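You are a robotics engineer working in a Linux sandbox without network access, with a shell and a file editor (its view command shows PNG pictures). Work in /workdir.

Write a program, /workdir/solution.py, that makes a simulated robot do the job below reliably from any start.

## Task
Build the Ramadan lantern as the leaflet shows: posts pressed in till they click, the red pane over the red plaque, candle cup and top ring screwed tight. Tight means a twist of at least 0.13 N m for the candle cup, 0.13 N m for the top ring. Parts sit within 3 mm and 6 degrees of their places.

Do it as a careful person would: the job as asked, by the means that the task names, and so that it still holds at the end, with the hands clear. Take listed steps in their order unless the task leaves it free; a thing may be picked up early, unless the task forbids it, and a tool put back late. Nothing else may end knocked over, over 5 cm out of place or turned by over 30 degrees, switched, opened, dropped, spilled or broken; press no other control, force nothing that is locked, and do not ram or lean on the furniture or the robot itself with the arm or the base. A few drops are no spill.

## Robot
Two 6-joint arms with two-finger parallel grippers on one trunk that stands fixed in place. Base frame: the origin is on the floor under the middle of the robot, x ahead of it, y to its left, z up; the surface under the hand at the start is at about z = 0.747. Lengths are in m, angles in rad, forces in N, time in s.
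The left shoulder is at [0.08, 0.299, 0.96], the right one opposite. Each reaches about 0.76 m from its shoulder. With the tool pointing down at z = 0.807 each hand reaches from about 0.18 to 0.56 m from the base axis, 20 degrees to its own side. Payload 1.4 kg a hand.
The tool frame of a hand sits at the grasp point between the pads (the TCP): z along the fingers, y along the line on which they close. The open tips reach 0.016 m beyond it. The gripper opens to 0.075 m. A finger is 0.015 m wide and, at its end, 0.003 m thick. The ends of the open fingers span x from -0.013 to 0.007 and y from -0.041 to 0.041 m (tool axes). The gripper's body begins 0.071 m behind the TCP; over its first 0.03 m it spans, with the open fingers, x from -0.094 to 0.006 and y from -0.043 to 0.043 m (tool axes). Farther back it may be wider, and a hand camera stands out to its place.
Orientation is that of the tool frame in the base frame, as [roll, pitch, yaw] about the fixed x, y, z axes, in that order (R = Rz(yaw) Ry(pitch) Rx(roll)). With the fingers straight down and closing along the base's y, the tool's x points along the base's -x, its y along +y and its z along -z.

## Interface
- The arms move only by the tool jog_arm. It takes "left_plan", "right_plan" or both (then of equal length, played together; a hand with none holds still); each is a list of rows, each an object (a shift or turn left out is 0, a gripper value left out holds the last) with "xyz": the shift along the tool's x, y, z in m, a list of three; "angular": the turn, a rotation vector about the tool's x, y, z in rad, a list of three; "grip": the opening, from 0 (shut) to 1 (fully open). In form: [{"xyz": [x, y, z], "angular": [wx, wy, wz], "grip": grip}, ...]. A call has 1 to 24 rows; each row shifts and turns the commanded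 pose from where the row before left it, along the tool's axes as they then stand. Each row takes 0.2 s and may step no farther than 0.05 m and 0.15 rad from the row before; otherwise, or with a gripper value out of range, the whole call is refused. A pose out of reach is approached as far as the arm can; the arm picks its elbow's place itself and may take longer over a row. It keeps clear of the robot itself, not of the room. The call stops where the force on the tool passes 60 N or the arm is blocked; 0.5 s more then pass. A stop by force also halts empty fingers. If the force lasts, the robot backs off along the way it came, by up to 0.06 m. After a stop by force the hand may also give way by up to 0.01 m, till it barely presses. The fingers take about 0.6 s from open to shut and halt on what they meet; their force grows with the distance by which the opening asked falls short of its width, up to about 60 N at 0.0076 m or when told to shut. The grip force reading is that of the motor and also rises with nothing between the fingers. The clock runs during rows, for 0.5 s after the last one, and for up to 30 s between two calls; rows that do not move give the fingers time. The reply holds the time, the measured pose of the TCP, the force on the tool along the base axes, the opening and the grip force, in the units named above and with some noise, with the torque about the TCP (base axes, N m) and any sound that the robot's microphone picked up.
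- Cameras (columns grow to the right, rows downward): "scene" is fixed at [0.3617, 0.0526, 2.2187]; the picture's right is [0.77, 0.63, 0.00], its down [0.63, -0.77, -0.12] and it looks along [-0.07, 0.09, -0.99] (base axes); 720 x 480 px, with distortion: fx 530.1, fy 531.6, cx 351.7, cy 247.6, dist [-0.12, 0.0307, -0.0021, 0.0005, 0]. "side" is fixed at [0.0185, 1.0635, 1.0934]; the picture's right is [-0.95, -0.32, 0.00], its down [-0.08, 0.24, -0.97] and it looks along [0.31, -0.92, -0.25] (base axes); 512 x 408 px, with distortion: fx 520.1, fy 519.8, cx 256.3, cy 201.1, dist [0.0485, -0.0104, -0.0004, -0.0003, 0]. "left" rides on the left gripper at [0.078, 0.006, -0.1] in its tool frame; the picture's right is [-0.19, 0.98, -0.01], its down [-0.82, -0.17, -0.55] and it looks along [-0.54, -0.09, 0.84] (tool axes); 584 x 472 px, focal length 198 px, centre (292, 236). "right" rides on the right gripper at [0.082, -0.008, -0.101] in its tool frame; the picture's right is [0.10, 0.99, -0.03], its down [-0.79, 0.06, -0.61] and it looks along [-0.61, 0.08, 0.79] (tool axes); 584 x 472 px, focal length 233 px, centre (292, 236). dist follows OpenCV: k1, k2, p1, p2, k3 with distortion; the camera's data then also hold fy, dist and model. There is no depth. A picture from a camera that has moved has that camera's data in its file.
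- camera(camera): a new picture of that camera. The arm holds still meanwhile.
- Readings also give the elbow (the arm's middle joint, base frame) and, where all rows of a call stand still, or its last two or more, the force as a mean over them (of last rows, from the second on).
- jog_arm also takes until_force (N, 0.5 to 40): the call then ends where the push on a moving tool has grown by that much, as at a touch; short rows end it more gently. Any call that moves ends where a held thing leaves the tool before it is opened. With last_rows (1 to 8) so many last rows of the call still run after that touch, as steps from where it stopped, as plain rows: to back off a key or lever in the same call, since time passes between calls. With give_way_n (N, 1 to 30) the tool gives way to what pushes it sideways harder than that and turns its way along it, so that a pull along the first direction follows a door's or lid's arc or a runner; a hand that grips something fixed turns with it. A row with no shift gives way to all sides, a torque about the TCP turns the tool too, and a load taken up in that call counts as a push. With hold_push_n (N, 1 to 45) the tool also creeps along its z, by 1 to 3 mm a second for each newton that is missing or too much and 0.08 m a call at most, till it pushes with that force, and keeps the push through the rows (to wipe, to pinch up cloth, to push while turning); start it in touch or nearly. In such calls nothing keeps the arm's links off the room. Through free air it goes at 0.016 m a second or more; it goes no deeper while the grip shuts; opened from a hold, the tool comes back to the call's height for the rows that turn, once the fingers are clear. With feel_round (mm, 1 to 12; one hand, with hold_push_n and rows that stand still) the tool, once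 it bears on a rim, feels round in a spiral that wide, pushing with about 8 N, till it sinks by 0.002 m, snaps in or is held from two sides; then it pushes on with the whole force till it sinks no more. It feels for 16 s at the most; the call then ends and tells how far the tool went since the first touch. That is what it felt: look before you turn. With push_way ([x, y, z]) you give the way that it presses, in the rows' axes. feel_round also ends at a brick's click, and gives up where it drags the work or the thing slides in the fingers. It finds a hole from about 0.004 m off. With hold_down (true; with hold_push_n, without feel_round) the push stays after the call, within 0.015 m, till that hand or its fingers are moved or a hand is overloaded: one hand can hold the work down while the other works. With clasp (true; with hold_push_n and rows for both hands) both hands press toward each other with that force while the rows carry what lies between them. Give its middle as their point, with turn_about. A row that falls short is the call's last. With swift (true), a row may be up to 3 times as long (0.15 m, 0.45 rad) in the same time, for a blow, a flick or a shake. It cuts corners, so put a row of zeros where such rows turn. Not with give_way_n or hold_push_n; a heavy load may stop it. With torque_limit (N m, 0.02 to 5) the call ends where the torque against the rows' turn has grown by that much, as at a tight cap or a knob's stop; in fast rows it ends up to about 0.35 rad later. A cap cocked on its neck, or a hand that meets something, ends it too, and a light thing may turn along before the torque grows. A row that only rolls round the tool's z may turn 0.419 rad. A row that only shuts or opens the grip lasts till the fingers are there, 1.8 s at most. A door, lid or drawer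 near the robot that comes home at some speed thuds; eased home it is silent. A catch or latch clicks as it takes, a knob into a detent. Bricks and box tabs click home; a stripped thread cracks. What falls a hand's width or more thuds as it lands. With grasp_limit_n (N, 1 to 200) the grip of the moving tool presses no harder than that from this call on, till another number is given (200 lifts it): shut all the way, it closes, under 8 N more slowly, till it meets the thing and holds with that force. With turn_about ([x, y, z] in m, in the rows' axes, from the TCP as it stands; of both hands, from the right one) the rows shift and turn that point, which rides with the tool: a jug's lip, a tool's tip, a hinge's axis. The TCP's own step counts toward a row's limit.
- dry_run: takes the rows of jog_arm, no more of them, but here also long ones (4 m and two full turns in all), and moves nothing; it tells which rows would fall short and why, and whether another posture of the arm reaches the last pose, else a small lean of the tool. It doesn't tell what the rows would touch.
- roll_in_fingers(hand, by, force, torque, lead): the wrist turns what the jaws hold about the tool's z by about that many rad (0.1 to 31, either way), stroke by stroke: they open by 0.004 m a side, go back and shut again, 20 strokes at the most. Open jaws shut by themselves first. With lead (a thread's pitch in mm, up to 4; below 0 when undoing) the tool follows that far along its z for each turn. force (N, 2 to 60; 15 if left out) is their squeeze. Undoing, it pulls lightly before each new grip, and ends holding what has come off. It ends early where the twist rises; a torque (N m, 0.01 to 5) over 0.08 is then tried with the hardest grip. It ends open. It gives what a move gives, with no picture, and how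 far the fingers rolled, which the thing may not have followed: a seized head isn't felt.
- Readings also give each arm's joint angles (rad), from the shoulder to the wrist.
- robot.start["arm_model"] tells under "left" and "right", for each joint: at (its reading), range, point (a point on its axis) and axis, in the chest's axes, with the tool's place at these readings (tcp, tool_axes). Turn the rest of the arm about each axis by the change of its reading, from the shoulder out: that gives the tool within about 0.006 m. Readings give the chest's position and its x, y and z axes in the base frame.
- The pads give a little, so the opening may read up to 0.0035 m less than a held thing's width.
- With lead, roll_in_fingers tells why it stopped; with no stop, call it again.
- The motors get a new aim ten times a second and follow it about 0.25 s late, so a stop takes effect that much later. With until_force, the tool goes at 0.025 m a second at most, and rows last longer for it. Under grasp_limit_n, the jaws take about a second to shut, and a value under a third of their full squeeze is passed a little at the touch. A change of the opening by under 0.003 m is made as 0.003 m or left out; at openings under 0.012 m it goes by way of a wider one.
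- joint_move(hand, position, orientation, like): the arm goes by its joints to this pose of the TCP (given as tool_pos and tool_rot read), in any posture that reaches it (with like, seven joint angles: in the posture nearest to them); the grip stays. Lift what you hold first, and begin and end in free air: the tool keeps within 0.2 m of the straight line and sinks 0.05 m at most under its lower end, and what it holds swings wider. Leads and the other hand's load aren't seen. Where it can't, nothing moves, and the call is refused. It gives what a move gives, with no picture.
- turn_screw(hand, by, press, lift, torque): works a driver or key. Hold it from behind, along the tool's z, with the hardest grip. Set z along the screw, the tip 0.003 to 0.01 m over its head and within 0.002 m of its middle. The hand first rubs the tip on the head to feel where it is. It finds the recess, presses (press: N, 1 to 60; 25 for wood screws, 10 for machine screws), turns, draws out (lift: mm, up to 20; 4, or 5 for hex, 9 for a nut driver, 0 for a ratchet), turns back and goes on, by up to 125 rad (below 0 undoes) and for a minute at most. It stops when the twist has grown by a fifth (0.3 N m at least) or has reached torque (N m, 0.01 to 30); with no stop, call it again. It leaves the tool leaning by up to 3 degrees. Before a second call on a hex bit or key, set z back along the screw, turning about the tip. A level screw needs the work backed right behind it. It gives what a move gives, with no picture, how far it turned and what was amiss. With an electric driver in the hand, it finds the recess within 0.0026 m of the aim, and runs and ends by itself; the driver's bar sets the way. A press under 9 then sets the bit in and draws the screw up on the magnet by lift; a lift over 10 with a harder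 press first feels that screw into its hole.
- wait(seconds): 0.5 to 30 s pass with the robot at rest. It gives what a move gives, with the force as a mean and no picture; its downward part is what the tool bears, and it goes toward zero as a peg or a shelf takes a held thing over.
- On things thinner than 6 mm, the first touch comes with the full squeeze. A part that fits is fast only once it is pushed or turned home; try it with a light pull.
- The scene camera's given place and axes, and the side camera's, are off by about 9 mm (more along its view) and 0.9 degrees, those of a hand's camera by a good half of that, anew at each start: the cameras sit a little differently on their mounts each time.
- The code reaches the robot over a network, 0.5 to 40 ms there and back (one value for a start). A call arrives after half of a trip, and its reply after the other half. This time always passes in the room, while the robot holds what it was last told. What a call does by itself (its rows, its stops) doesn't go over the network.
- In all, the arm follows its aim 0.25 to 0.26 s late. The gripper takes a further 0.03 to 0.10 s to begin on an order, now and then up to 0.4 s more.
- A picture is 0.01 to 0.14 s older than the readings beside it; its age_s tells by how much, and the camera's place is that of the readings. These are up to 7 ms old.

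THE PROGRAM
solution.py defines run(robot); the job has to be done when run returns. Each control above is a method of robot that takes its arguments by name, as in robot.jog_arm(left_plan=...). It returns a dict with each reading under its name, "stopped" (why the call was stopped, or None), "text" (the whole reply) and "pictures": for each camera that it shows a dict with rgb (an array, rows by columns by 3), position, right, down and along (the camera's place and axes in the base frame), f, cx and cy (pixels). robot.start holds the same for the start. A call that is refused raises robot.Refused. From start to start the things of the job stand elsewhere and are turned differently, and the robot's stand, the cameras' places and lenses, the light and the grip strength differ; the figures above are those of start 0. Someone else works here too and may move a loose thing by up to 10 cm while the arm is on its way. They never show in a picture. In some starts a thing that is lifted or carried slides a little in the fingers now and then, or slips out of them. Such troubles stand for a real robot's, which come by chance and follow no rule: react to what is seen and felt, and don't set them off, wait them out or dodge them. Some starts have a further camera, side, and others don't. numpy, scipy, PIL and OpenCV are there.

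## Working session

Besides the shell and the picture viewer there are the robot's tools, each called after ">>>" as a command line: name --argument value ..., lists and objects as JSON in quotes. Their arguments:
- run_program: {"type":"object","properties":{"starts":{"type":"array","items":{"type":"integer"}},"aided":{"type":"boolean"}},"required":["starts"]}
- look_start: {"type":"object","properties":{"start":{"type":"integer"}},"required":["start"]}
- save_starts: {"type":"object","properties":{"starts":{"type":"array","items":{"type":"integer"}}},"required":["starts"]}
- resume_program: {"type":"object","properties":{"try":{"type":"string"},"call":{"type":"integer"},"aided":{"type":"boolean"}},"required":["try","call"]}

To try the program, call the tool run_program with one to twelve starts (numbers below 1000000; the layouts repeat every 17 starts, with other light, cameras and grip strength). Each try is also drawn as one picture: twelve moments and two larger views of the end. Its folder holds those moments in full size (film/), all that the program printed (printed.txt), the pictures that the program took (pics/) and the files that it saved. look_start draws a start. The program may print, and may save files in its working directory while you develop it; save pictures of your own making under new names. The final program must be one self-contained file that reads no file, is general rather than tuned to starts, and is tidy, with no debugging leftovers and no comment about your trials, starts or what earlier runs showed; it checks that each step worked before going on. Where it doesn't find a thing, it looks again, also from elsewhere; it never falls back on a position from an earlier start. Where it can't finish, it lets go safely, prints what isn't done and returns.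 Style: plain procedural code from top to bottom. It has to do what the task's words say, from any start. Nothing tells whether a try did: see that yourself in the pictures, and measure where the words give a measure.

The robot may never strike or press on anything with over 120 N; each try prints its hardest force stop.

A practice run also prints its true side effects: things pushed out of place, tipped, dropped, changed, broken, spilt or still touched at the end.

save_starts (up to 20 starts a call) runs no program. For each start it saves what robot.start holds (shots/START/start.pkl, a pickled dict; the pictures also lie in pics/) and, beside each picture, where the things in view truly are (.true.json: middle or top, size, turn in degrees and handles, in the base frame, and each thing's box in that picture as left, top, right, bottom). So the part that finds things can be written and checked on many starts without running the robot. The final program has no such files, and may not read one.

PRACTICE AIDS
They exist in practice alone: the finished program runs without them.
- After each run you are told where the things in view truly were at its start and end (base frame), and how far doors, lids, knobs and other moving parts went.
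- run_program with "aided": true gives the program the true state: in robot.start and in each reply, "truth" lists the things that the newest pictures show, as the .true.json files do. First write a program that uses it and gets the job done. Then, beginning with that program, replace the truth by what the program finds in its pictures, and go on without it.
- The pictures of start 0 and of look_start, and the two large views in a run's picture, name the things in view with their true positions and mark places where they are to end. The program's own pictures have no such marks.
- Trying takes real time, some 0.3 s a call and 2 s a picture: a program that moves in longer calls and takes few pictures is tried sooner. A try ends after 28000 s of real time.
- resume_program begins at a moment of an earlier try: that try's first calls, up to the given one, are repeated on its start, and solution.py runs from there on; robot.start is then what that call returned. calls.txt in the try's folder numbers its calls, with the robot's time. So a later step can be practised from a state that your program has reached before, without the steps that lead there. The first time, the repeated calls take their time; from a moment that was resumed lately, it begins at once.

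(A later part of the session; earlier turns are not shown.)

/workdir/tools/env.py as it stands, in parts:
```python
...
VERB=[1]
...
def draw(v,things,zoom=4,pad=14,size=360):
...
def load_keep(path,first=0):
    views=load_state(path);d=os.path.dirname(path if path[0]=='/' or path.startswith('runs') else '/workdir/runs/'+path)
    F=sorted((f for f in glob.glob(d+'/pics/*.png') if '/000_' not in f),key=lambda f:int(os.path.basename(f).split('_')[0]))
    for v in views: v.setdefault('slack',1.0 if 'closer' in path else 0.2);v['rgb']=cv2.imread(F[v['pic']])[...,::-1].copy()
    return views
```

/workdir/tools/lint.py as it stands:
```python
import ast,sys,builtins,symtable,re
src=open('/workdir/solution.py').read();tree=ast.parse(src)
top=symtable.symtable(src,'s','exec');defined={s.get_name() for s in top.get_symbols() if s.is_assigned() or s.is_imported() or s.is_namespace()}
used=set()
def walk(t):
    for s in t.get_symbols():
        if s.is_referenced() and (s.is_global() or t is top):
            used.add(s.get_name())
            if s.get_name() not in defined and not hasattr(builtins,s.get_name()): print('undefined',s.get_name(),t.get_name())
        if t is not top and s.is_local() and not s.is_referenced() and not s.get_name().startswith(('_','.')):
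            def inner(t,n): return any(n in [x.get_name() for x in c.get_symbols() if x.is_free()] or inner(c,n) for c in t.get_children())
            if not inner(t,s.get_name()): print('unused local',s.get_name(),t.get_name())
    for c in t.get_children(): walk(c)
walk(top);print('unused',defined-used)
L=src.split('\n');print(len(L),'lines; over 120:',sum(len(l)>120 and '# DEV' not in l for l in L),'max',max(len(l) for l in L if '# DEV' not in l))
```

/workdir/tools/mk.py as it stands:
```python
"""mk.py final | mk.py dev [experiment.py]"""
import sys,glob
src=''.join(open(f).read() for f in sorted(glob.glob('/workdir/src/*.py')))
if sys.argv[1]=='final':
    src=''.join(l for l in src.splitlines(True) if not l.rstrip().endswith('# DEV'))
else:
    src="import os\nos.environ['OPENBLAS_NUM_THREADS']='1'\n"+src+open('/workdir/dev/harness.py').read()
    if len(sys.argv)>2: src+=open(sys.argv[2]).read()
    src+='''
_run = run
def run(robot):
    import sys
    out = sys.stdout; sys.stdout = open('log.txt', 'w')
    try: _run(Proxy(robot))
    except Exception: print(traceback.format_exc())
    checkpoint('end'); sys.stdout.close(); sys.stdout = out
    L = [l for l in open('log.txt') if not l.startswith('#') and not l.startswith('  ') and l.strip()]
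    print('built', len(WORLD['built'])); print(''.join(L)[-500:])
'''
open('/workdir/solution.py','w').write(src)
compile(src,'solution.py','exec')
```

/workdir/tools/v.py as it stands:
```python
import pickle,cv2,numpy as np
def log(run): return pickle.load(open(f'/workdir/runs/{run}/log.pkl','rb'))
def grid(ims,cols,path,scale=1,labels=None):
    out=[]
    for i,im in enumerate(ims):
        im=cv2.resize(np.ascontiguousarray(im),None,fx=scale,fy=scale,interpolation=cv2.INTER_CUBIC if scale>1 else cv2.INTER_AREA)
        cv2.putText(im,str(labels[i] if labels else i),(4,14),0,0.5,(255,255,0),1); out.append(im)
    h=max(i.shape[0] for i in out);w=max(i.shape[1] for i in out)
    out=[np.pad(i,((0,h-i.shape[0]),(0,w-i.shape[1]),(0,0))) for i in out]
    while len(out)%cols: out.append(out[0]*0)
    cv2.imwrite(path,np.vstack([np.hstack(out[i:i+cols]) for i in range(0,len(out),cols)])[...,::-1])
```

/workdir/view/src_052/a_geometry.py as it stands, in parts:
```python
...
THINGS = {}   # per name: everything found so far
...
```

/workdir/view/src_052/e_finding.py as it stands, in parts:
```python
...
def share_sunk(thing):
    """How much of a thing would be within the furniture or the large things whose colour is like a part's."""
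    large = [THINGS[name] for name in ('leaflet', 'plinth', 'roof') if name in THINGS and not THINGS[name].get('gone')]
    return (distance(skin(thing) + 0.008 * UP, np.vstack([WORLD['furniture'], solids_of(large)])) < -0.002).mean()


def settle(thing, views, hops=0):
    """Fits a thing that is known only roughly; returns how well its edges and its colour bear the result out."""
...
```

```bash
cd /workdir && cat src/h_steps.py
```

```text
# ---------------------------------------------------------------- looking closer

# How a part or the lantern may have been shifted and turned on the table, and a load in the jaws.
PART_ASIDE = [(0, 0, 0), *circle(0.005, 0, 6), *circle(0.01, 0, 12), *circle(0.016, 0, 16)]
LANTERN_ASIDE = [(aside, 0) for aside in [*circle(0.006, 0, 5), 0.004 * UP, -0.004 * UP]]
LANTERN_ASIDE += [((0, 0, 0), -0.13 * k) for k in range(-1, 6)]
LANTERN_ASIDE += product(circle(0.013, 0, 8), (0, 0.15, -0.15, -0.3))
LANTERN_ASIDE += [*product([(0, 0, 0)], (0.26, 0.39, 0.52)), *product(circle(0.024, 0, 14), [0])]
LOAD_ASIDE = ([pose(ry(0.045 * k)) for k in range(-9, 10)], [shift(0, 0, 0.003 * k) for k in range(-8, 6)],
              [shift(0.003 * k, 0, 0) for k in range(-4, 5)],
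              [shift(0.0025 * k, 0, 0) @ pose(ry(0.04 * k)) for k in range(-4, 5)])
SEEN = 0.45   # the share of a thing's edges that has to be met


def look_around(hand, points, others, count, known=(), steep=0, floor=0.0):
    """Views of some points from sides as unlike each other, and some known ones, as the hand can find over a floor."""
    options, views, known = viewpoints(hand, points, others, solids_now(OTHER[hand]), floor), [], list(known)
    if reading(hand, 'width') < 0.07:
        set_jaws(hand, OPEN)
    while options and len(views) < count:
        options.sort(key=lambda option: option[0] * abs(option[2][2]) ** steep
                     * min([1.5] + [norm(np.cross(option[2], way) * [1, 1, 3]) for way in known]))
        _, q, way = options.pop()
        if way_to(hand, q, 0 if views else 20):
            travel(hand, q, 2)
            views.append({**look(hand), 'slack': 1.0})
            known.append(way)
    require(views, f'the {hand} hand finds no place to look from')
    return views


def look_at(points, others, count, floor=0.0, steep=0):
    """Views of some points from the nearer of the empty hands."""
    _, hand = min((norm(points.mean(0) - foot(hand)), hand) for hand in HANDS if not ARM[hand]['load'])
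    park(OTHER[hand])
    return look_around(hand, points, others, count, steep=steep, floor=floor)


def loose_parts():
    held = [arm['load'] for arm in ARM.values()]
    return [thing for thing in all_but(*WORLD['built'], *held) if thing['name'] in PARTS]


def fit_nearby(thing, views, asides, turn):
    """Fits a part that may have been shifted a little; returns how well its edges and its colour bear it out."""
    before = thing['T']
    return fit_from([shift(*aside) @ before for aside in asides], [thing], views, (3, 3, 1, 0.3, 0.3, turn), (4, 3, 2),
                    bonus=lambda: contrast(thing, views) - 6 * norm((thing['T'] - before)[:3, 3]))


def look_closer(thing):
    """Fits a part to close views; tells whether it is about where it was thought to be. Notes which of its
    neighbours have gone."""
    views = look_at(skin(thing)[::3], all_but(thing), 3, skin(thing)[:, 2].max())
    before = thing['T']  # DEV
    fit_nearby(thing, views, PART_ASIDE, 6)
    for _ in range(2):
        score = settle(thing, views, hops=20)
    note('closer', thing['name'], score, (thing['T'] - before)[:3, 3] * 1000, np.degrees(rotvec((thing['T'] @ inv(before))[:3, :3])))  # DEV
    keep('closer' + thing['name'], views)  # DEV
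    for other in loose_parts():
        plain = [view for view in views if share_seen(view, skin(other)[::3], all_but(other)) > 0.8]
        if other is not thing and plain and norm(middle(other) - middle(thing)) < 0.2:
            other['gone'] = fit([other], plain, (2, 2, 1, 0.3, 0.3, 2), (4, 3, 2))[0] < 0.3
            note('   gone', other['name'], level=1 if other['gone'] else 9)  # DEV
    if thing['T'][2, 2] < 0.7:
        refit_blocks(middle(thing), views)
    thing['gone'] = doubtful(thing['name'], score)
    return not thing['gone']


def locate(name):
    """Looks for a part where it was last seen, round that place, then all over the bench."""
    spots, views = list(apply(bench()[0], [(x, 0.25, 0) for x in (0.7, 0.45, 0.95, 0.2)])), []
    if name in THINGS:
        last = np.r_[middle(THINGS[name])[:2], WORLD['table']]
        spots = sorted([last, *spots], key=lambda spot: norm(spot - last))
        if look_closer(THINGS[name]):
            return THINGS[name]
    for spot in spots:
        views += look_at(spot + circle(0.14, 0.02), [], 6, WORLD['table'] + 0.135, steep=2)
        keep('search' + name, views)  # DEV
        if not find_parts([name], views, patch_around(spot, 0.21), fallen=True) and look_closer(THINGS[name]):
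            return THINGS[name]
    require(False, f'the {name} is not to be seen')


def on_table(T):
    return pose(rz(bearing(T[:, 0])), [*T[:2, 3], WORLD['table']])


def find_lantern():
    """Finds the lantern anew, from over it, when it has been moved."""
    built, before = WORLD['built'], THINGS['plinth']['T']
    top = max(skin(thing)[:, 2].max() for thing in built)
    views = look_at(before[:3, 3] + circle(0.14, 0.02), [], 6, top, steep=1)
    keep('lantern', views)  # DEV
    move_to(built, raised(before, -1))
    patch = patch_around(before[:3, 3], 0.21)
    places = places_by_body('plinth', [np.eye(3)], patch, colour_volume(views, 'brass', patch, LAYERS) ** 3)
    starts = [on_table(T) @ pose(rz(k * QUARTER)) for T in [before, *places] for k in range(4)]
    score = fit_from(starts, built, views[:3], (6, 6, 2, 0.3, 0.3, 15), (8, 6, 4, 3, 2),
                     bonus=lambda: 0.04 * (built[0]['T'][:3, 0] @ before[:3, 0] - 1))
    note('found lantern', score, (built[0]['T'] - before)[:3, 3] * 1000)  # DEV
    built[0]['gone'] = score < SEEN or not (turn_to_plaque(views) or built[0]['T'][:3, 0] @ before[:3, 0] > 0.9)
    if built[0]['gone']:
        move_to(built, before)
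    require(not built[0]['gone'], 'the lantern or its plaque is not to be seen')


def register(views):
    """Fits the lantern to each view in turn, and moves the earlier views along with it. Returns those that fit."""
    plinth, built, first, scores = THINGS['plinth'], WORLD['built'], THINGS['plinth']['T'], []
    for n, view in enumerate(views):
        before, top = plinth['T'], middle(built[-1])
        starts = [before] + [on_table(before) @ pose(rz(turn), aside) for aside, turn in LANTERN_ASIDE]
        scores.append(fit_from(starts, built, [view], (4, 4, 2, 0.4, 0.4, 3), enough=0.74,
                               bonus=lambda: np.interp(norm(middle(built[-1]) - top), [0.003, 0.013], [0, -0.15])))
        note('   lantern', view['hand'], WORLD['fits'], scores[n], (plinth['T'] - before)[:3, 3] * 1000, np.degrees(rotvec((plinth['T'] @ inv(before))[:3, :3])), level=2)  # DEV
        if scores[n] < SEEN:
            move_to(built, before)
            keep('nolantern', views)  # DEV
        for earlier in views[:n]:
            earlier['T'] = plinth['T'] @ inv(before) @ earlier['T']
        for hand in {earlier['hand'] for earlier in views[:n]} - {view['hand']}:
            ARM[hand]['amend'] = plinth['T'] @ inv(before) @ ARM[hand]['amend']
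    plinth['gone'] = np.mean(scores) < SEEN + 0.04
    if plinth['gone']:
        move_to(built, first)
    require(not plinth['gone'], 'the lantern is not where it was')
    return [view for view, score in zip(views, scores) if score >= SEEN]


def pads_on(thing, T):
    """The frame between the pads of a tool, with its z along what they hold."""
    across = unit(np.cross(T[:3, 1], thing['T'][:3, 2]))
    return pose(np.column_stack([across, T[:3, 1], np.cross(across, T[:3, 1])]), apply(T, PAD * UP))


def squared_up(thing, pads):
    """A long part's pose in the pads' frame, set flat and midway between them."""
    T = inv(pads) @ thing['T']
    turn = bearing(T[:, 0])
    return pose(rz(turn - wrap(turn, QUARTER)), T[:3, 3] * [1, 0, 1]) if thing['kind'] in LONG else T


def measure_load(hand, views, anew):
    """Measures how the load lies in the hand. Tries it nearer to the hand's camera and farther off, and, when
    measuring anew, each way in which it can move between the pads."""
    thing, T = ARM[hand]['load'], tool(hand)
    kind, outside = thing['kind'], skin(thing)
    before = thing['T']  # DEV
    spread = (2, 0.2, 2, 0.2, 3, 0.3) if kind in LONG else (2, 1.5, 2, 1.2, 3, 10)

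    def moved():
        return norm(skin(thing) - outside).mean()

    def bonus():
        loose = distance([pads[:3, 3]], solids_of([thing]))[0] > 0.006
        return contrast(thing, views) / 2 * (kind != 'candle') - np.interp(moved(), [0.002, 0.006], [0, 0.04]) - loose

    pads = pads_on(thing, T)
    sight = unit(apply(inv(pads), thing['T'][:3, 3]) - apply(inv(pads) @ T, ARM[hand]['mount'][:3, 3]))
    for n, moves in enumerate([[shift(*0.003 * k * sight) for k in range(-2, 3)], *LOAD_ASIDE * 3 * anew]):
        pads = pads_on(thing, T)
        if n <= len(LOAD_ASIDE) or moved() > 0.003:
            starts = [pads @ move @ squared_up(thing, pads) for move in moves]
            score = fit_from(starts, [thing], views, spread, (3.5, 2, 1.5), pads, bonus=bonus)
    slid = inv(before) @ thing['T']  # DEV
    note('   held', int(anew), score, slid[:3, 3] * 1000, np.degrees(rotvec(slid[:3, :3])), level=2)  # DEV
    keep('measure', views)  # DEV
    require(score > 0.35, f"the {thing['name']} can't be made out in the hand")
    thing['hold'] = inv(T) @ thing['T']
    require(moved() < 0.012, f"the {thing['name']} has slid in the jaws")


def measure(hand, anew=False):
    """Measures with both cameras where the lantern stands and how the load lies in the hand."""
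    views = register([look(OTHER[hand]), look(hand)])
    require(len(views) == 2, "one camera can't make out the lantern")
    measure_load(hand, views, anew)


def on_plinth(seats):
    return [THINGS['plinth']['T'] @ seat for seat in seats]


def misfit(thing, seat):
    """Where a part's foot is, seen from its seat."""
    return (inv(THINGS['plinth']['T'] @ seat) @ thing['T'])[:3, 3]


# ---------------------------------------------------------------- taking and passing

def rise(hand, height, way=UP):
    """Draws the tool away in a straight line, as far as the arm allows."""
    T = ARM[hand]['goal']
    while height > 0 and joints_for(hand, shift(*0.005 * way) @ T, 0.01) is not None:
        T, height = shift(*0.005 * way) @ T, height - 0.005
    if T is not ARM[hand]['goal']:
        glide(hand, T)


def way_out(hand, T, thing, way):
    """How far the open jaws have to go from a pose to be clear of a part."""
    jaws, own, back = apply(T, gripper(hand, 0)['skin']), solids_of([thing]), APPROACH
    while (distance(jaws + back * way, own).min() < 0.017
           and joints_for(hand, shift(*(back + 0.005) * way) @ T) is not None):
        back += 0.005
    return back


def close_on(thing, option, way):
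    """Comes to a part against a way, looks at it once more unless the other hand holds it, and grips it."""
    hand, T = option['hand'], thing['T'] @ option['at']
    set_jaws(hand, option['opening'])
    back = way_out(hand, T, thing, way)
    WORLD['missed'].append(T)
    travel(hand, joints_for(hand, shift(*back * way) @ T, 0.01), 2)
    if not holder():
        views = [look(hand)]
        before = thing['T']  # DEV
        score = fit_nearby(thing, views, PART_ASIDE[:7], 1)
        note('pregrasp', score, contrast(thing, views), (thing['T'] - before)[:3, 3] * 1000)  # DEV
        keep('pregrasp', views)  # DEV
        require(score > 0.66 - 0.1 * len(WORLD['missed']), f"the {thing['name']} is no longer there")
        T = thing['T'] @ option['at']
    home_in(hand, shift(*(back - 0.007) * way) @ T, 1.5 * MM)
    home_in(hand, shift(*0.005 * way) @ T, 0.8 * MM)
    glide(hand, T, 0.003)
    set_jaws(hand, 0, 30 if thing['kind'] == 'candle' else 200)
    aside = (inv(tool(hand)) @ T)[:3, 3] * [1, 0, 1]
    brief(hand, 'shut', aside * 1000) if 'way' in option else None  # DEV
    rise(hand, 0.07 * ('way' in option))
    brief(hand, 'gripped', option['width'])  # DEV
    width = reading(hand, 'width')
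    require(width > 0.001 and abs(width + 0.0008 - option['width']) < 0.004, f"the {thing['name']} isn't in the jaws")
    WORLD['missed'].clear()
    thing.update(hold=shift(*aside) @ option['hold'], width=width, fast=False, taken=WORLD['troubles'])
    ARM[OTHER[hand]]['load'], ARM[hand]['load'] = None, thing


def let_go(hand, thing, way=UP):
    """Opens the jaws, wide where they have to pass the ring's loop, and draws them off a part."""
    ARM[hand]['load'] = None
    wide = thing['kind'] == 'ring' and thing['T'][2, 2] > 0.7
    set_jaws(hand, STROKE_OPENING if wide else reading(hand, 'width') + 0.012)
    rise(hand, way_out(hand, tool(hand), thing, way), way)


def hand_over(giver, option, T):
    """Holds the load out at a pose, where the other hand looks at it and takes it."""
    thing, taker = ARM[giver]['load'], option['hand']
    note('handover', giver, apply(option['at'], PAD * UP) * 1000, option['at'][:3, 2])  # DEV
    park(taker)
    travel(giver, joints_for(giver, T), 2)
    measure_load(giver, look_around(taker, skin(thing)[::3], all_but(thing), 3), anew=True)
    close_on(thing, option, -(thing['T'] @ option['at'])[:3, 2])
    let_go(giver, thing, -tool(giver)[:3, 2])
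    park(giver)


def put_down(hand, T):
    """Lets go of the load with the tool at a pose."""
    note('putdown', T[:3, 3], T[:3, 2])  # DEV
    park(OTHER[hand])
    travel(hand, joints_for(hand, raised(T, APPROACH)))
    home_in(hand, raised(T, 0.006), MM)
    glide(hand, T, 0.002, still=1)
    let_go(hand, ARM[hand]['load'])


def holder():
    """The hand that holds a part, or None."""
    return next((hand for hand in HANDS if ARM[hand]['load']), None)


def regrip(seats):
    """Passes the load to the other hand, or sets it down another way round, if it can't be put in as it is held.
    Tells whether it did."""
    hand = holder()
    thing = ARM[hand]['load']
    cost = place_option(thing['kind'], hand, thing['hold'], seats, obstacles(all_but(thing)))[0]
    if cost < HAND_OVER:
        return False
    meeting = hand_over_option(thing, hand, seats, cost == np.inf) if thing['kind'] in LONG else None
    if meeting:
        hand_over(hand, *meeting)
        return True
    better, T = (np.inf, None) if thing['kind'] == 'pane' else resting_option(thing, hand, seats)
    if better < cost:
        put_down(hand, T)
    return better < cost


# ---------------------------------------------------------------- placing

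def bring(hand, seats):
    """Carries the load over the handiest of some seats, turned as suits the hand, and sets the other camera on it."""
    thing = ARM[hand]['load']
    park(OTHER[hand])
    cost, T = place_option(thing['kind'], hand, thing['hold'], seats, room_for(hand))
    require(cost < np.inf, f"the {thing['name']} can't be put in with this grip")
    travel(hand, joints_for(hand, raised(T @ inv(thing['hold']), DEPTH[thing['kind']] * WORLD['mm'] + 0.02)))
    points = apply(thing['T'], np.vstack([square(0.01, 0.01), square(0.01, -0.015), square(0.03, -0.01)]))
    own = unit(points.mean(0) - (tool(hand) @ ARM[hand]['mount'])[:3, 3])
    look_around(OTHER[hand], points, all_but(thing), 1, [own])
    return inv(THINGS['plinth']['T']) @ T


def over(hand, seat, height):
    """The tool's pose that holds the load at a height over its seat."""
    return THINGS['plinth']['T'] @ raised(seat, height) @ inv(ARM[hand]['load']['hold'])


def start_in(hand, seat):
    """Sets the load into the mouth of its seat, trying round it in a spiral that is wider after a trouble."""
    thing = ARM[hand]['load']
    mouth, spiral = DEPTH[thing['kind']] * WORLD['mm'], (1 + (WORLD['troubles'] - thing['taken']) % 3) * MM / 2
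    measure(hand, anew=True)
    home_in(hand, over(hand, seat, mouth + 0.005), MM)
    for tries in range(6):
        measure(hand, anew=tries == 2)
        note('   at', misfit(thing, seat) * 1000 - [0, 0, mouth * 1000])  # DEV
        aside = shift(*rz(2.4 * tries)[:, 0] * spiral * np.sqrt(tries)) @ seat
        home_in(hand, over(hand, aside, mouth + 0.002))
        glide(hand, over(hand, aside, mouth - 0.0055), MM, still=1)
        brief(hand, '   tap', misfit(thing, seat) * 1000 - [0, 0, mouth * 1000])  # DEV
        measure(hand)
        note('   seen', misfit(thing, seat) * 1000 - [0, 0, mouth * 1000])  # DEV
        if norm(misfit(thing, seat)[:2]) < min(0.003, mouth - 0.002 - misfit(thing, seat)[2]):
            return
        glide(hand, over(hand, seat, mouth + 0.004))
    require(False, f"the {thing['name']} doesn't go in")


def push_home(hand, seat):
    """Lowers the load to the bottom of its seat; a post is pressed till it clicks."""
    thing = ARM[hand]['load']
    for height in misfit(thing, seat)[2] * np.array([0.92, 0.8, 0.55, 0.25, 0] if thing['kind'] == 'pane' else [0]):
        glide(hand, over(hand, seat, height), 0.003)
        brief(hand, '   down', misfit(thing, seat) * 1000)  # DEV
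        require(misfit(thing, seat)[2] < height + 0.005, f"the {thing['name']} sticks")
    if thing['kind'] == 'post':
        for force in (6, 11, 17, 24, 32, 40, 48):
            if not thing['fast']:
                glide(hand, over(hand, seat, 0), force=force, still=1)
                brief(hand, '   press', force)  # DEV
        glide(hand, over(hand, seat, 0))
        require(thing['fast'], f"the {thing['name']} doesn't click")


def seen_in_seat(thing, seat, views):
    """Whether some views show a part in its seat. If so, and if it has clicked where it should, it counts as
    part of the lantern from now on."""
    before, nut, views = thing['T'], thing['kind'] in SCREWED, register(views)
    starts = on_plinth([seat @ pose(rz(k * np.pi / 6), 0.004 * UP) for k in range(6)] if nut else [seat])
    if thing['kind'] == 'pane':
        score = fit_from(starts, [thing], views, (0.1, 0.4, 3, 0.1, 0.1, 0.3), (4, 3, 2, 1.5))
    else:
        score = fit_from([before, *starts], [thing], views, (2, 2, 4, 1.5, 1.5, 6))
    score += max(contrast(thing, views), 0)
    off = inv(*on_plinth([seat])) @ thing['T']
    note('seated', thing['name'], score, off[:3, 3] * 1000, np.degrees(rotvec(off[:3, :3])))  # DEV
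    keep('seated' + thing['name'], views)  # DEV
    sits = norm(off[:2, 3]) < 0.004 and off[2, 3] < (0.0075 if nut else 0.003) and off[2, 2] > np.cos(0.1)
    if score < 0.56 or not sits or thing['kind'] == 'post' and not thing['fast']:
        thing['T'] = before if score < 0.56 else thing['T']
        return False
    thing['T'] = THINGS['plinth']['T'] @ seat @ (pose(rz(bearing(off[:, 0])), off[2, 3] * UP) if nut else pose())
    WORLD['built'].append(thing)
    return True


def left_in_seat(thing, seats):
    """Looks from all sides whether a part that left the hand near one of some seats sits in it."""
    for seat, T in zip(seats, on_plinth(seats)):
        if 'hold' in thing and norm((T - thing['T'])[:2, 3]) < 0.025:
            return seen_in_seat(thing, seat, look_at(skin({**thing, 'T': T})[::3], all_but(thing), 3))
    return False


def pick_up(name, seats):
    """Finds a part and takes it in the grasp that suits some seats best."""
    thing = locate(name)
    for other in loose_parts():
        if other.get('gone'):
            locate(other['name'])
    cost, option = transfer(thing['kind'], pick_options(thing), seats, obstacles(all_but(thing)))
    require(cost < np.inf, f'no hand can take the {name}')
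    note('option', cost, option['hand'], np.degrees(np.arccos(-option['at'][2, 2])), apply(option['at'], PAD * UP) / WORLD['mm'])  # DEV
    hand = option['hand']
    park(OTHER[hand])
    close_on(thing, option, option.get('way', UP))
    glide(hand, raised(ARM[hand]['goal'], 0.025), 0.004)
    rise(hand, 0.1)


def put_on(name):
    """Takes a part and puts it into its seat. After three troubles with one grip it is taken anew."""
    seats = seats_for(name)
    if holder() and name not in PANE_COLOURS and (WORLD['troubles'] - THINGS[name]['taken']) % 4 == 3:
        leave(on_plinth(seats))
    if not holder() and name in THINGS and left_in_seat(THINGS[name], seats):
        return
    for _ in range(4):
        if not holder():
            pick_up(name, on_plinth(seats))
        if not regrip(on_plinth(seats)):
            break
    hand, thing = holder(), THINGS[name]
    require(hand, f'no good grip on the {name} is found')
    seat = bring(hand, on_plinth(seats))
    checkpoint('over' + name, (hand, seat))  # DEV
    start_in(hand, seat)
    if name in SCREWED:
        thing['fast'] = True
        twist(hand, middle(thing), FIRST_TURN, 3)
        glide(hand, ARM[hand]['goal'])
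    else:
        push_home(hand, seat)
    let_go(hand, thing)
    require(seen_in_seat(thing, seat, [look(OTHER[hand]), look(hand)]), f"the {name} doesn't seem to sit right")
    tell(thing['kind'], name, 'plinth')  # DEV


# ---------------------------------------------------------------- screwing

def is_tight(twists):
    """Whether the last steps' twists, beyond what it takes to run a nut down, are well over the 0.13 N m asked."""
    return sum(twists[-2:]) / 2 > 0.25 or sum(twists[-20:]) / 20 > 0.18


def grip_point(thing):
    return apply(thing['T'], (GRIPS['cup'][0][0] if thing['kind'] == 'cup' else LOOP_MIDDLE + 2) * WORLD['mm'] * UP)


def reach_for(hand, thing, heading, tilt):
    """Brings the open jaws round the cup or the ring on the lantern."""
    park(OTHER[hand])
    set_jaws(hand, STROKE_OPENING)
    travel(hand, joints_for(hand, raised(grasp(grip_point(thing), heading, tilt), APPROACH), 0.01))
    register([look(hand)])
    glide(hand, raised(grasp(grip_point(thing), heading, tilt), APPROACH - 0.005))
    glide(hand, grasp(grip_point(thing), heading, tilt), 0.008)


def get_hold(hand, thing, heading, tilt):
    """Grips the cup or the ring on its stud. The jaws turn the ring's loop flat or crosswise to them."""
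    views = register([look(hand)])
    before = thing['T']  # DEV
    score = fit([thing], views, (0.01, 0.01, 1, 0.01, 0.01, 5), frame=thing['T'])[0]
    note('   on stud', score, misfit(thing, seat_of(thing['name'])) * 1000, np.degrees(rotvec((thing['T'] @ inv(before))[:3, :3])))  # DEV
    keep('stud', views)  # DEV
    tell(thing['name'], 'plinth')  # DEV
    home_in(hand, grasp(grip_point(thing), heading, tilt), 0.8 * MM)
    set_jaws(hand, 0)
    require(score > 0.2 and reading(hand, 'width') > 0.002, f"the {thing['name']} isn't in the jaws")
    thing['T'] = thing['T'] @ pose(rz(heading + QUARTER * (reading(hand, 'width') > 0.02) - bearing(thing['T'][:, 0])))


def stroke(hand, thing, angle, torques, snug=False):
    """Turns a nut by up to an angle, in short steps once it is snug. A push keeps the plinth from turning along.
    Returns how far it was turned and whether it is tight."""
    turned, excess, push = 0, [0], 22
    while turned < angle - 0.01 and not is_tight(excess):
        free = excess[-1] < 0.08 and not snug
        step, push = min(0.37 if free else 0.05, angle - turned), min(push + 2 * (not free), 38)
        twist(hand, grip_point(thing), step, 10 if free else push)
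        thing['T'], turned = thing['T'] @ pose(rz(-step)), turned + step
        torques.append(reading(hand, 'wrist_torque')[2])
        excess.append(torques[-1] - min(np.median(torques + [0.05] * 20), 0.1))
    note('stroke', hand, angle, torques[1 - len(excess):], reading(hand, 'width'), reading(hand, 'force'))  # DEV
    twist(hand, grip_point(thing), -0.1 * excess[-1])
    return turned - 0.1 * excess[-1], is_tight(excess)


def screw_tight(name):
    """Turns the cup or the ring, stroke by stroke, till it is tight, and checks that it has come down. The ring goes
    by half turns where the arm allows, since the pads hold it best flat on its loop."""
    thing, torques = THINGS[name], []
    room = obstacles(all_but(thing))
    (worth, tilt, first, last), hand = max((stroke_option(hand, grip_point(thing), room), hand) for hand in HANDS)
    note('strokes', hand, worth, tilt)  # DEV
    require(worth > 0, f'no hand can turn the {name}')
    heading, period = (first + last) / 2, np.pi if first - last > np.pi else QUARTER
    reach_for(hand, thing, heading, tilt)
    for _ in range(30):
        start = first - (first - bearing(thing['T'][:, 0])) % period * (name == 'ring')
        twist(hand, grip_point(thing), heading - start)
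        get_hold(hand, thing, start, tilt)
        turned, tight = stroke(hand, thing, start - last, torques)
        heading = start - turned
        set_jaws(hand, STROKE_OPENING)
        if tight:
            twist(hand, grip_point(thing), heading - (first + last) / 2)
            rise(hand, 0.04)
            fit([thing], register([look(hand)]), (0.01, 0.01, 1, 0.01, 0.01, 5), frame=thing['T'])
            tell(name, 'plinth', 'roof')  # DEV
            note('down by', misfit(thing, seat_of(name)) * 1000)  # DEV
            require(misfit(thing, seat_of(name))[2] < 0.0035, f'the {name} jams before it is down')
            return
    require(False, f"the {name} doesn't get tight")


def move_plinth():
    """Carries the plinth by its cup, just over the table, to where the hands reach it well. Turns it clockwise
    only, and feels whether the cup is still tight."""
    plinth, cup, spot = THINGS['plinth'], THINGS['cup'], building_spot()
    room, ways = obstacles(all_but(plinth, cup)), []
    for hand, tilt, turn in product(HANDS, (0.25, 0, 0.5, 0.75), np.linspace(-1.8, 1.8, 13)):
        heading = bearing(middle(cup) - foot(hand)) + turn
        at = inv(plinth['T']) @ grasp(grip_point(cup), heading, tilt)
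        cost = sum(cost_of(hand, T @ at, (0, APPROACH), STROKE_OPENING, room)
                   for T in (plinth['T'], spot, spot @ pose(rz(-FIRST_TURN))))
        ways.append((cost + (tilt - 0.25) ** 2 + 0.02 * turn ** 2, hand, heading, tilt))
    cost, hand, heading, tilt = min(ways)
    note('slide', cost, hand, (spot - plinth['T'])[:3, 3] * 1000, rotvec((spot @ inv(plinth['T']))[:3, :3]))  # DEV
    if cost < np.inf:
        reach_for(hand, cup, heading, tilt)
        get_hold(hand, cup, heading, tilt)
        at = inv(plinth['T']) @ ARM[hand]['goal']
        for T in (raised(plinth['T'], 0.008), raised(spot, 0.008), spot):
            glide(hand, T @ at, 0.006)
            move_to(WORLD['built'], on_table(tool(hand) @ inv(at)))
            brief(hand, 'carried', off_goal(hand) * 1000)  # DEV
        _, tight = stroke(hand, cup, FIRST_TURN, [], snug=True)
        let_go(hand, cup)
        register([look(hand)])
        tell('cup', 'plinth')  # DEV
        require(tight, 'the cup has come loose')


# ---------------------------------------------------------------- the job

def back_off():
    """Lifts the hands clear; they let go of all but a loose load."""
    for hand in sorted(HANDS, key=lambda hand: bool(ARM[hand]['load'])):
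        load, fingers = ARM[hand]['load'], apply(tool(hand), [PAD * UP])
        nearest = min(THINGS.values(), key=lambda thing: distance(fingers, solids_of([thing]))[0], default=None)
        if load and not load['fast']:
            rise(hand, max(skin(thing)[:, 2].max() for thing in WORLD['built']) + 0.03 - skin(load)[:, 2].min())
        elif nearest and distance(fingers, solids_of([nearest]))[0] < 0.025:
            let_go(hand, nearest, -tool(hand)[:3, 2] if nearest is ARM[OTHER[hand]]['load'] else UP)


def persist(step, *arguments, tries=14):
    """Does a step, and begins it anew if something goes wrong; tells whether it got done."""
    for _ in range(tries):
        try:
            back_off()
            if WORLD['built'] and THINGS['plinth'].get('gone'):
                find_lantern()
            step(*arguments)
            return True
        except (RuntimeError, ValueError, WORLD['robot'].Refused) as trouble:
            print(f'Trouble: {trouble}.')
            WORLD['troubles'] += 1
            checkpoint(f"trouble{DEV['calls']}")  # DEV
    return False


def leave(seats=()):
    """Sets down what a hand still holds, and takes the hands away."""
    if holder():
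        cost, T = resting_option(ARM[holder()]['load'], holder(), seats)
        require(cost < np.inf, 'there is no place to set the load down')
        put_down(holder(), T)
    for hand in HANDS:
        park(hand)


def mount(name):
    """Puts a part on, unless it is seen to sit already, and screws it tight if it is a nut."""
    WORLD['built'] = [thing for thing in WORLD['built'] if thing['name'] != name]
    put_on(name)
    if name in SCREWED:
        screw_tight(name)


def remoteness(name):
    return min(norm(middle(THINGS[name]) - foot(hand)) for hand in HANDS) if name in THINGS else np.inf


def build():
    """Puts the parts on in the leaflet's order; returns those that it couldn't."""
    for name in PARTS:
        if WORLD.get('done'): break  # DEV
        if name not in THINGS or THINGS[name]['gone']:
            persist(locate, name, tries=1)
    names = ['cup', 'candle', *sorted(POSTS, key=remoteness), *WORLD['panes'], 'roof', 'ring']
    for n, name in enumerate(names):
        if name in WORLD.setdefault('done', []): continue  # DEV
        done = persist(mount, name)
        if done and name == 'cup':
            done = persist(move_plinth, tries=2) or persist(mount, name)
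        if not done:
            return names[n:]
        WORLD['done'].append(name)  # DEV
        checkpoint(name)  # DEV
    return []


def run(robot):
    wake(robot)
    undone = build() if persist(survey, []) else ['whole lantern']
    persist(leave)
    print('Not done: the ' + ', '.join(undone) + '.' if undone else 'The lantern is built.')
```

```bash
cd /workdir && cat > tools/w28.py <<'EOF'
exec(open('/workdir/tools/env.py').read())
VERB[0]=0
views=load_keep('050_start203/keep_0758_closerred.pkl')
for v,n in zip(views,(811,813,815)): v['rgb']=cv2.imread(f'/workdir/runs/050_start203/pics/{n}_right.png')[...,::-1].copy()
th=THINGS['red']
s=settle(th,views,hops=20); print('score',s,'sunk',share_sunk(th))
grid([draw(v,[th]) for v in views],3,'/workdir/view/w28.png')
EOF
python3 tools/w28.py
```

```text
score 1.1446622079179465 sunk 0.0
```

View /workdir/view/w28.png

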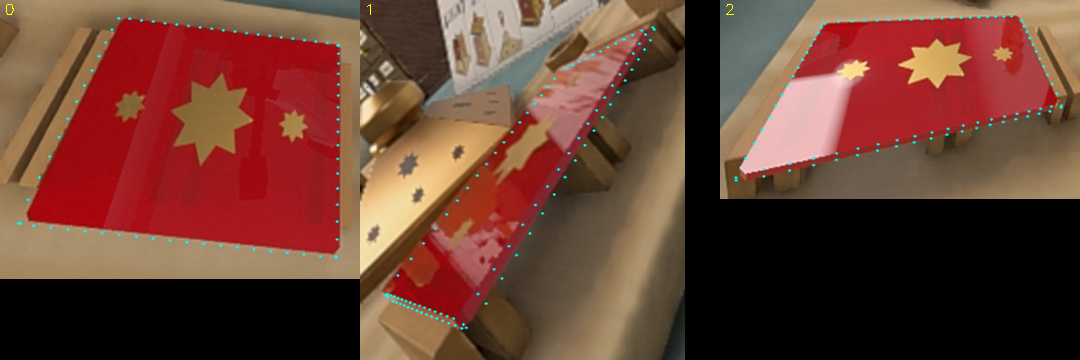

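```bash
cd /workdir && python3 tools/mk.py final && python3 tools/lint.py | grep -v "unused local"; wc -l solution.py; grep -n -i -E "DEV|note\(|keep\(|checkpoint|tell\(|brief\(|pickle|open\(|truth" solution.py; md5sum solution.py; cp solution.py view/final_053.py; ls runs | grep -E "start3(1[6-9]|2[0-7])"
```

```text
unused {'run'}
2290 lines; over 120: 0 max 120
2289 solution.py
836907d019d4d73f3944969e2b5570f2  solution.py
```

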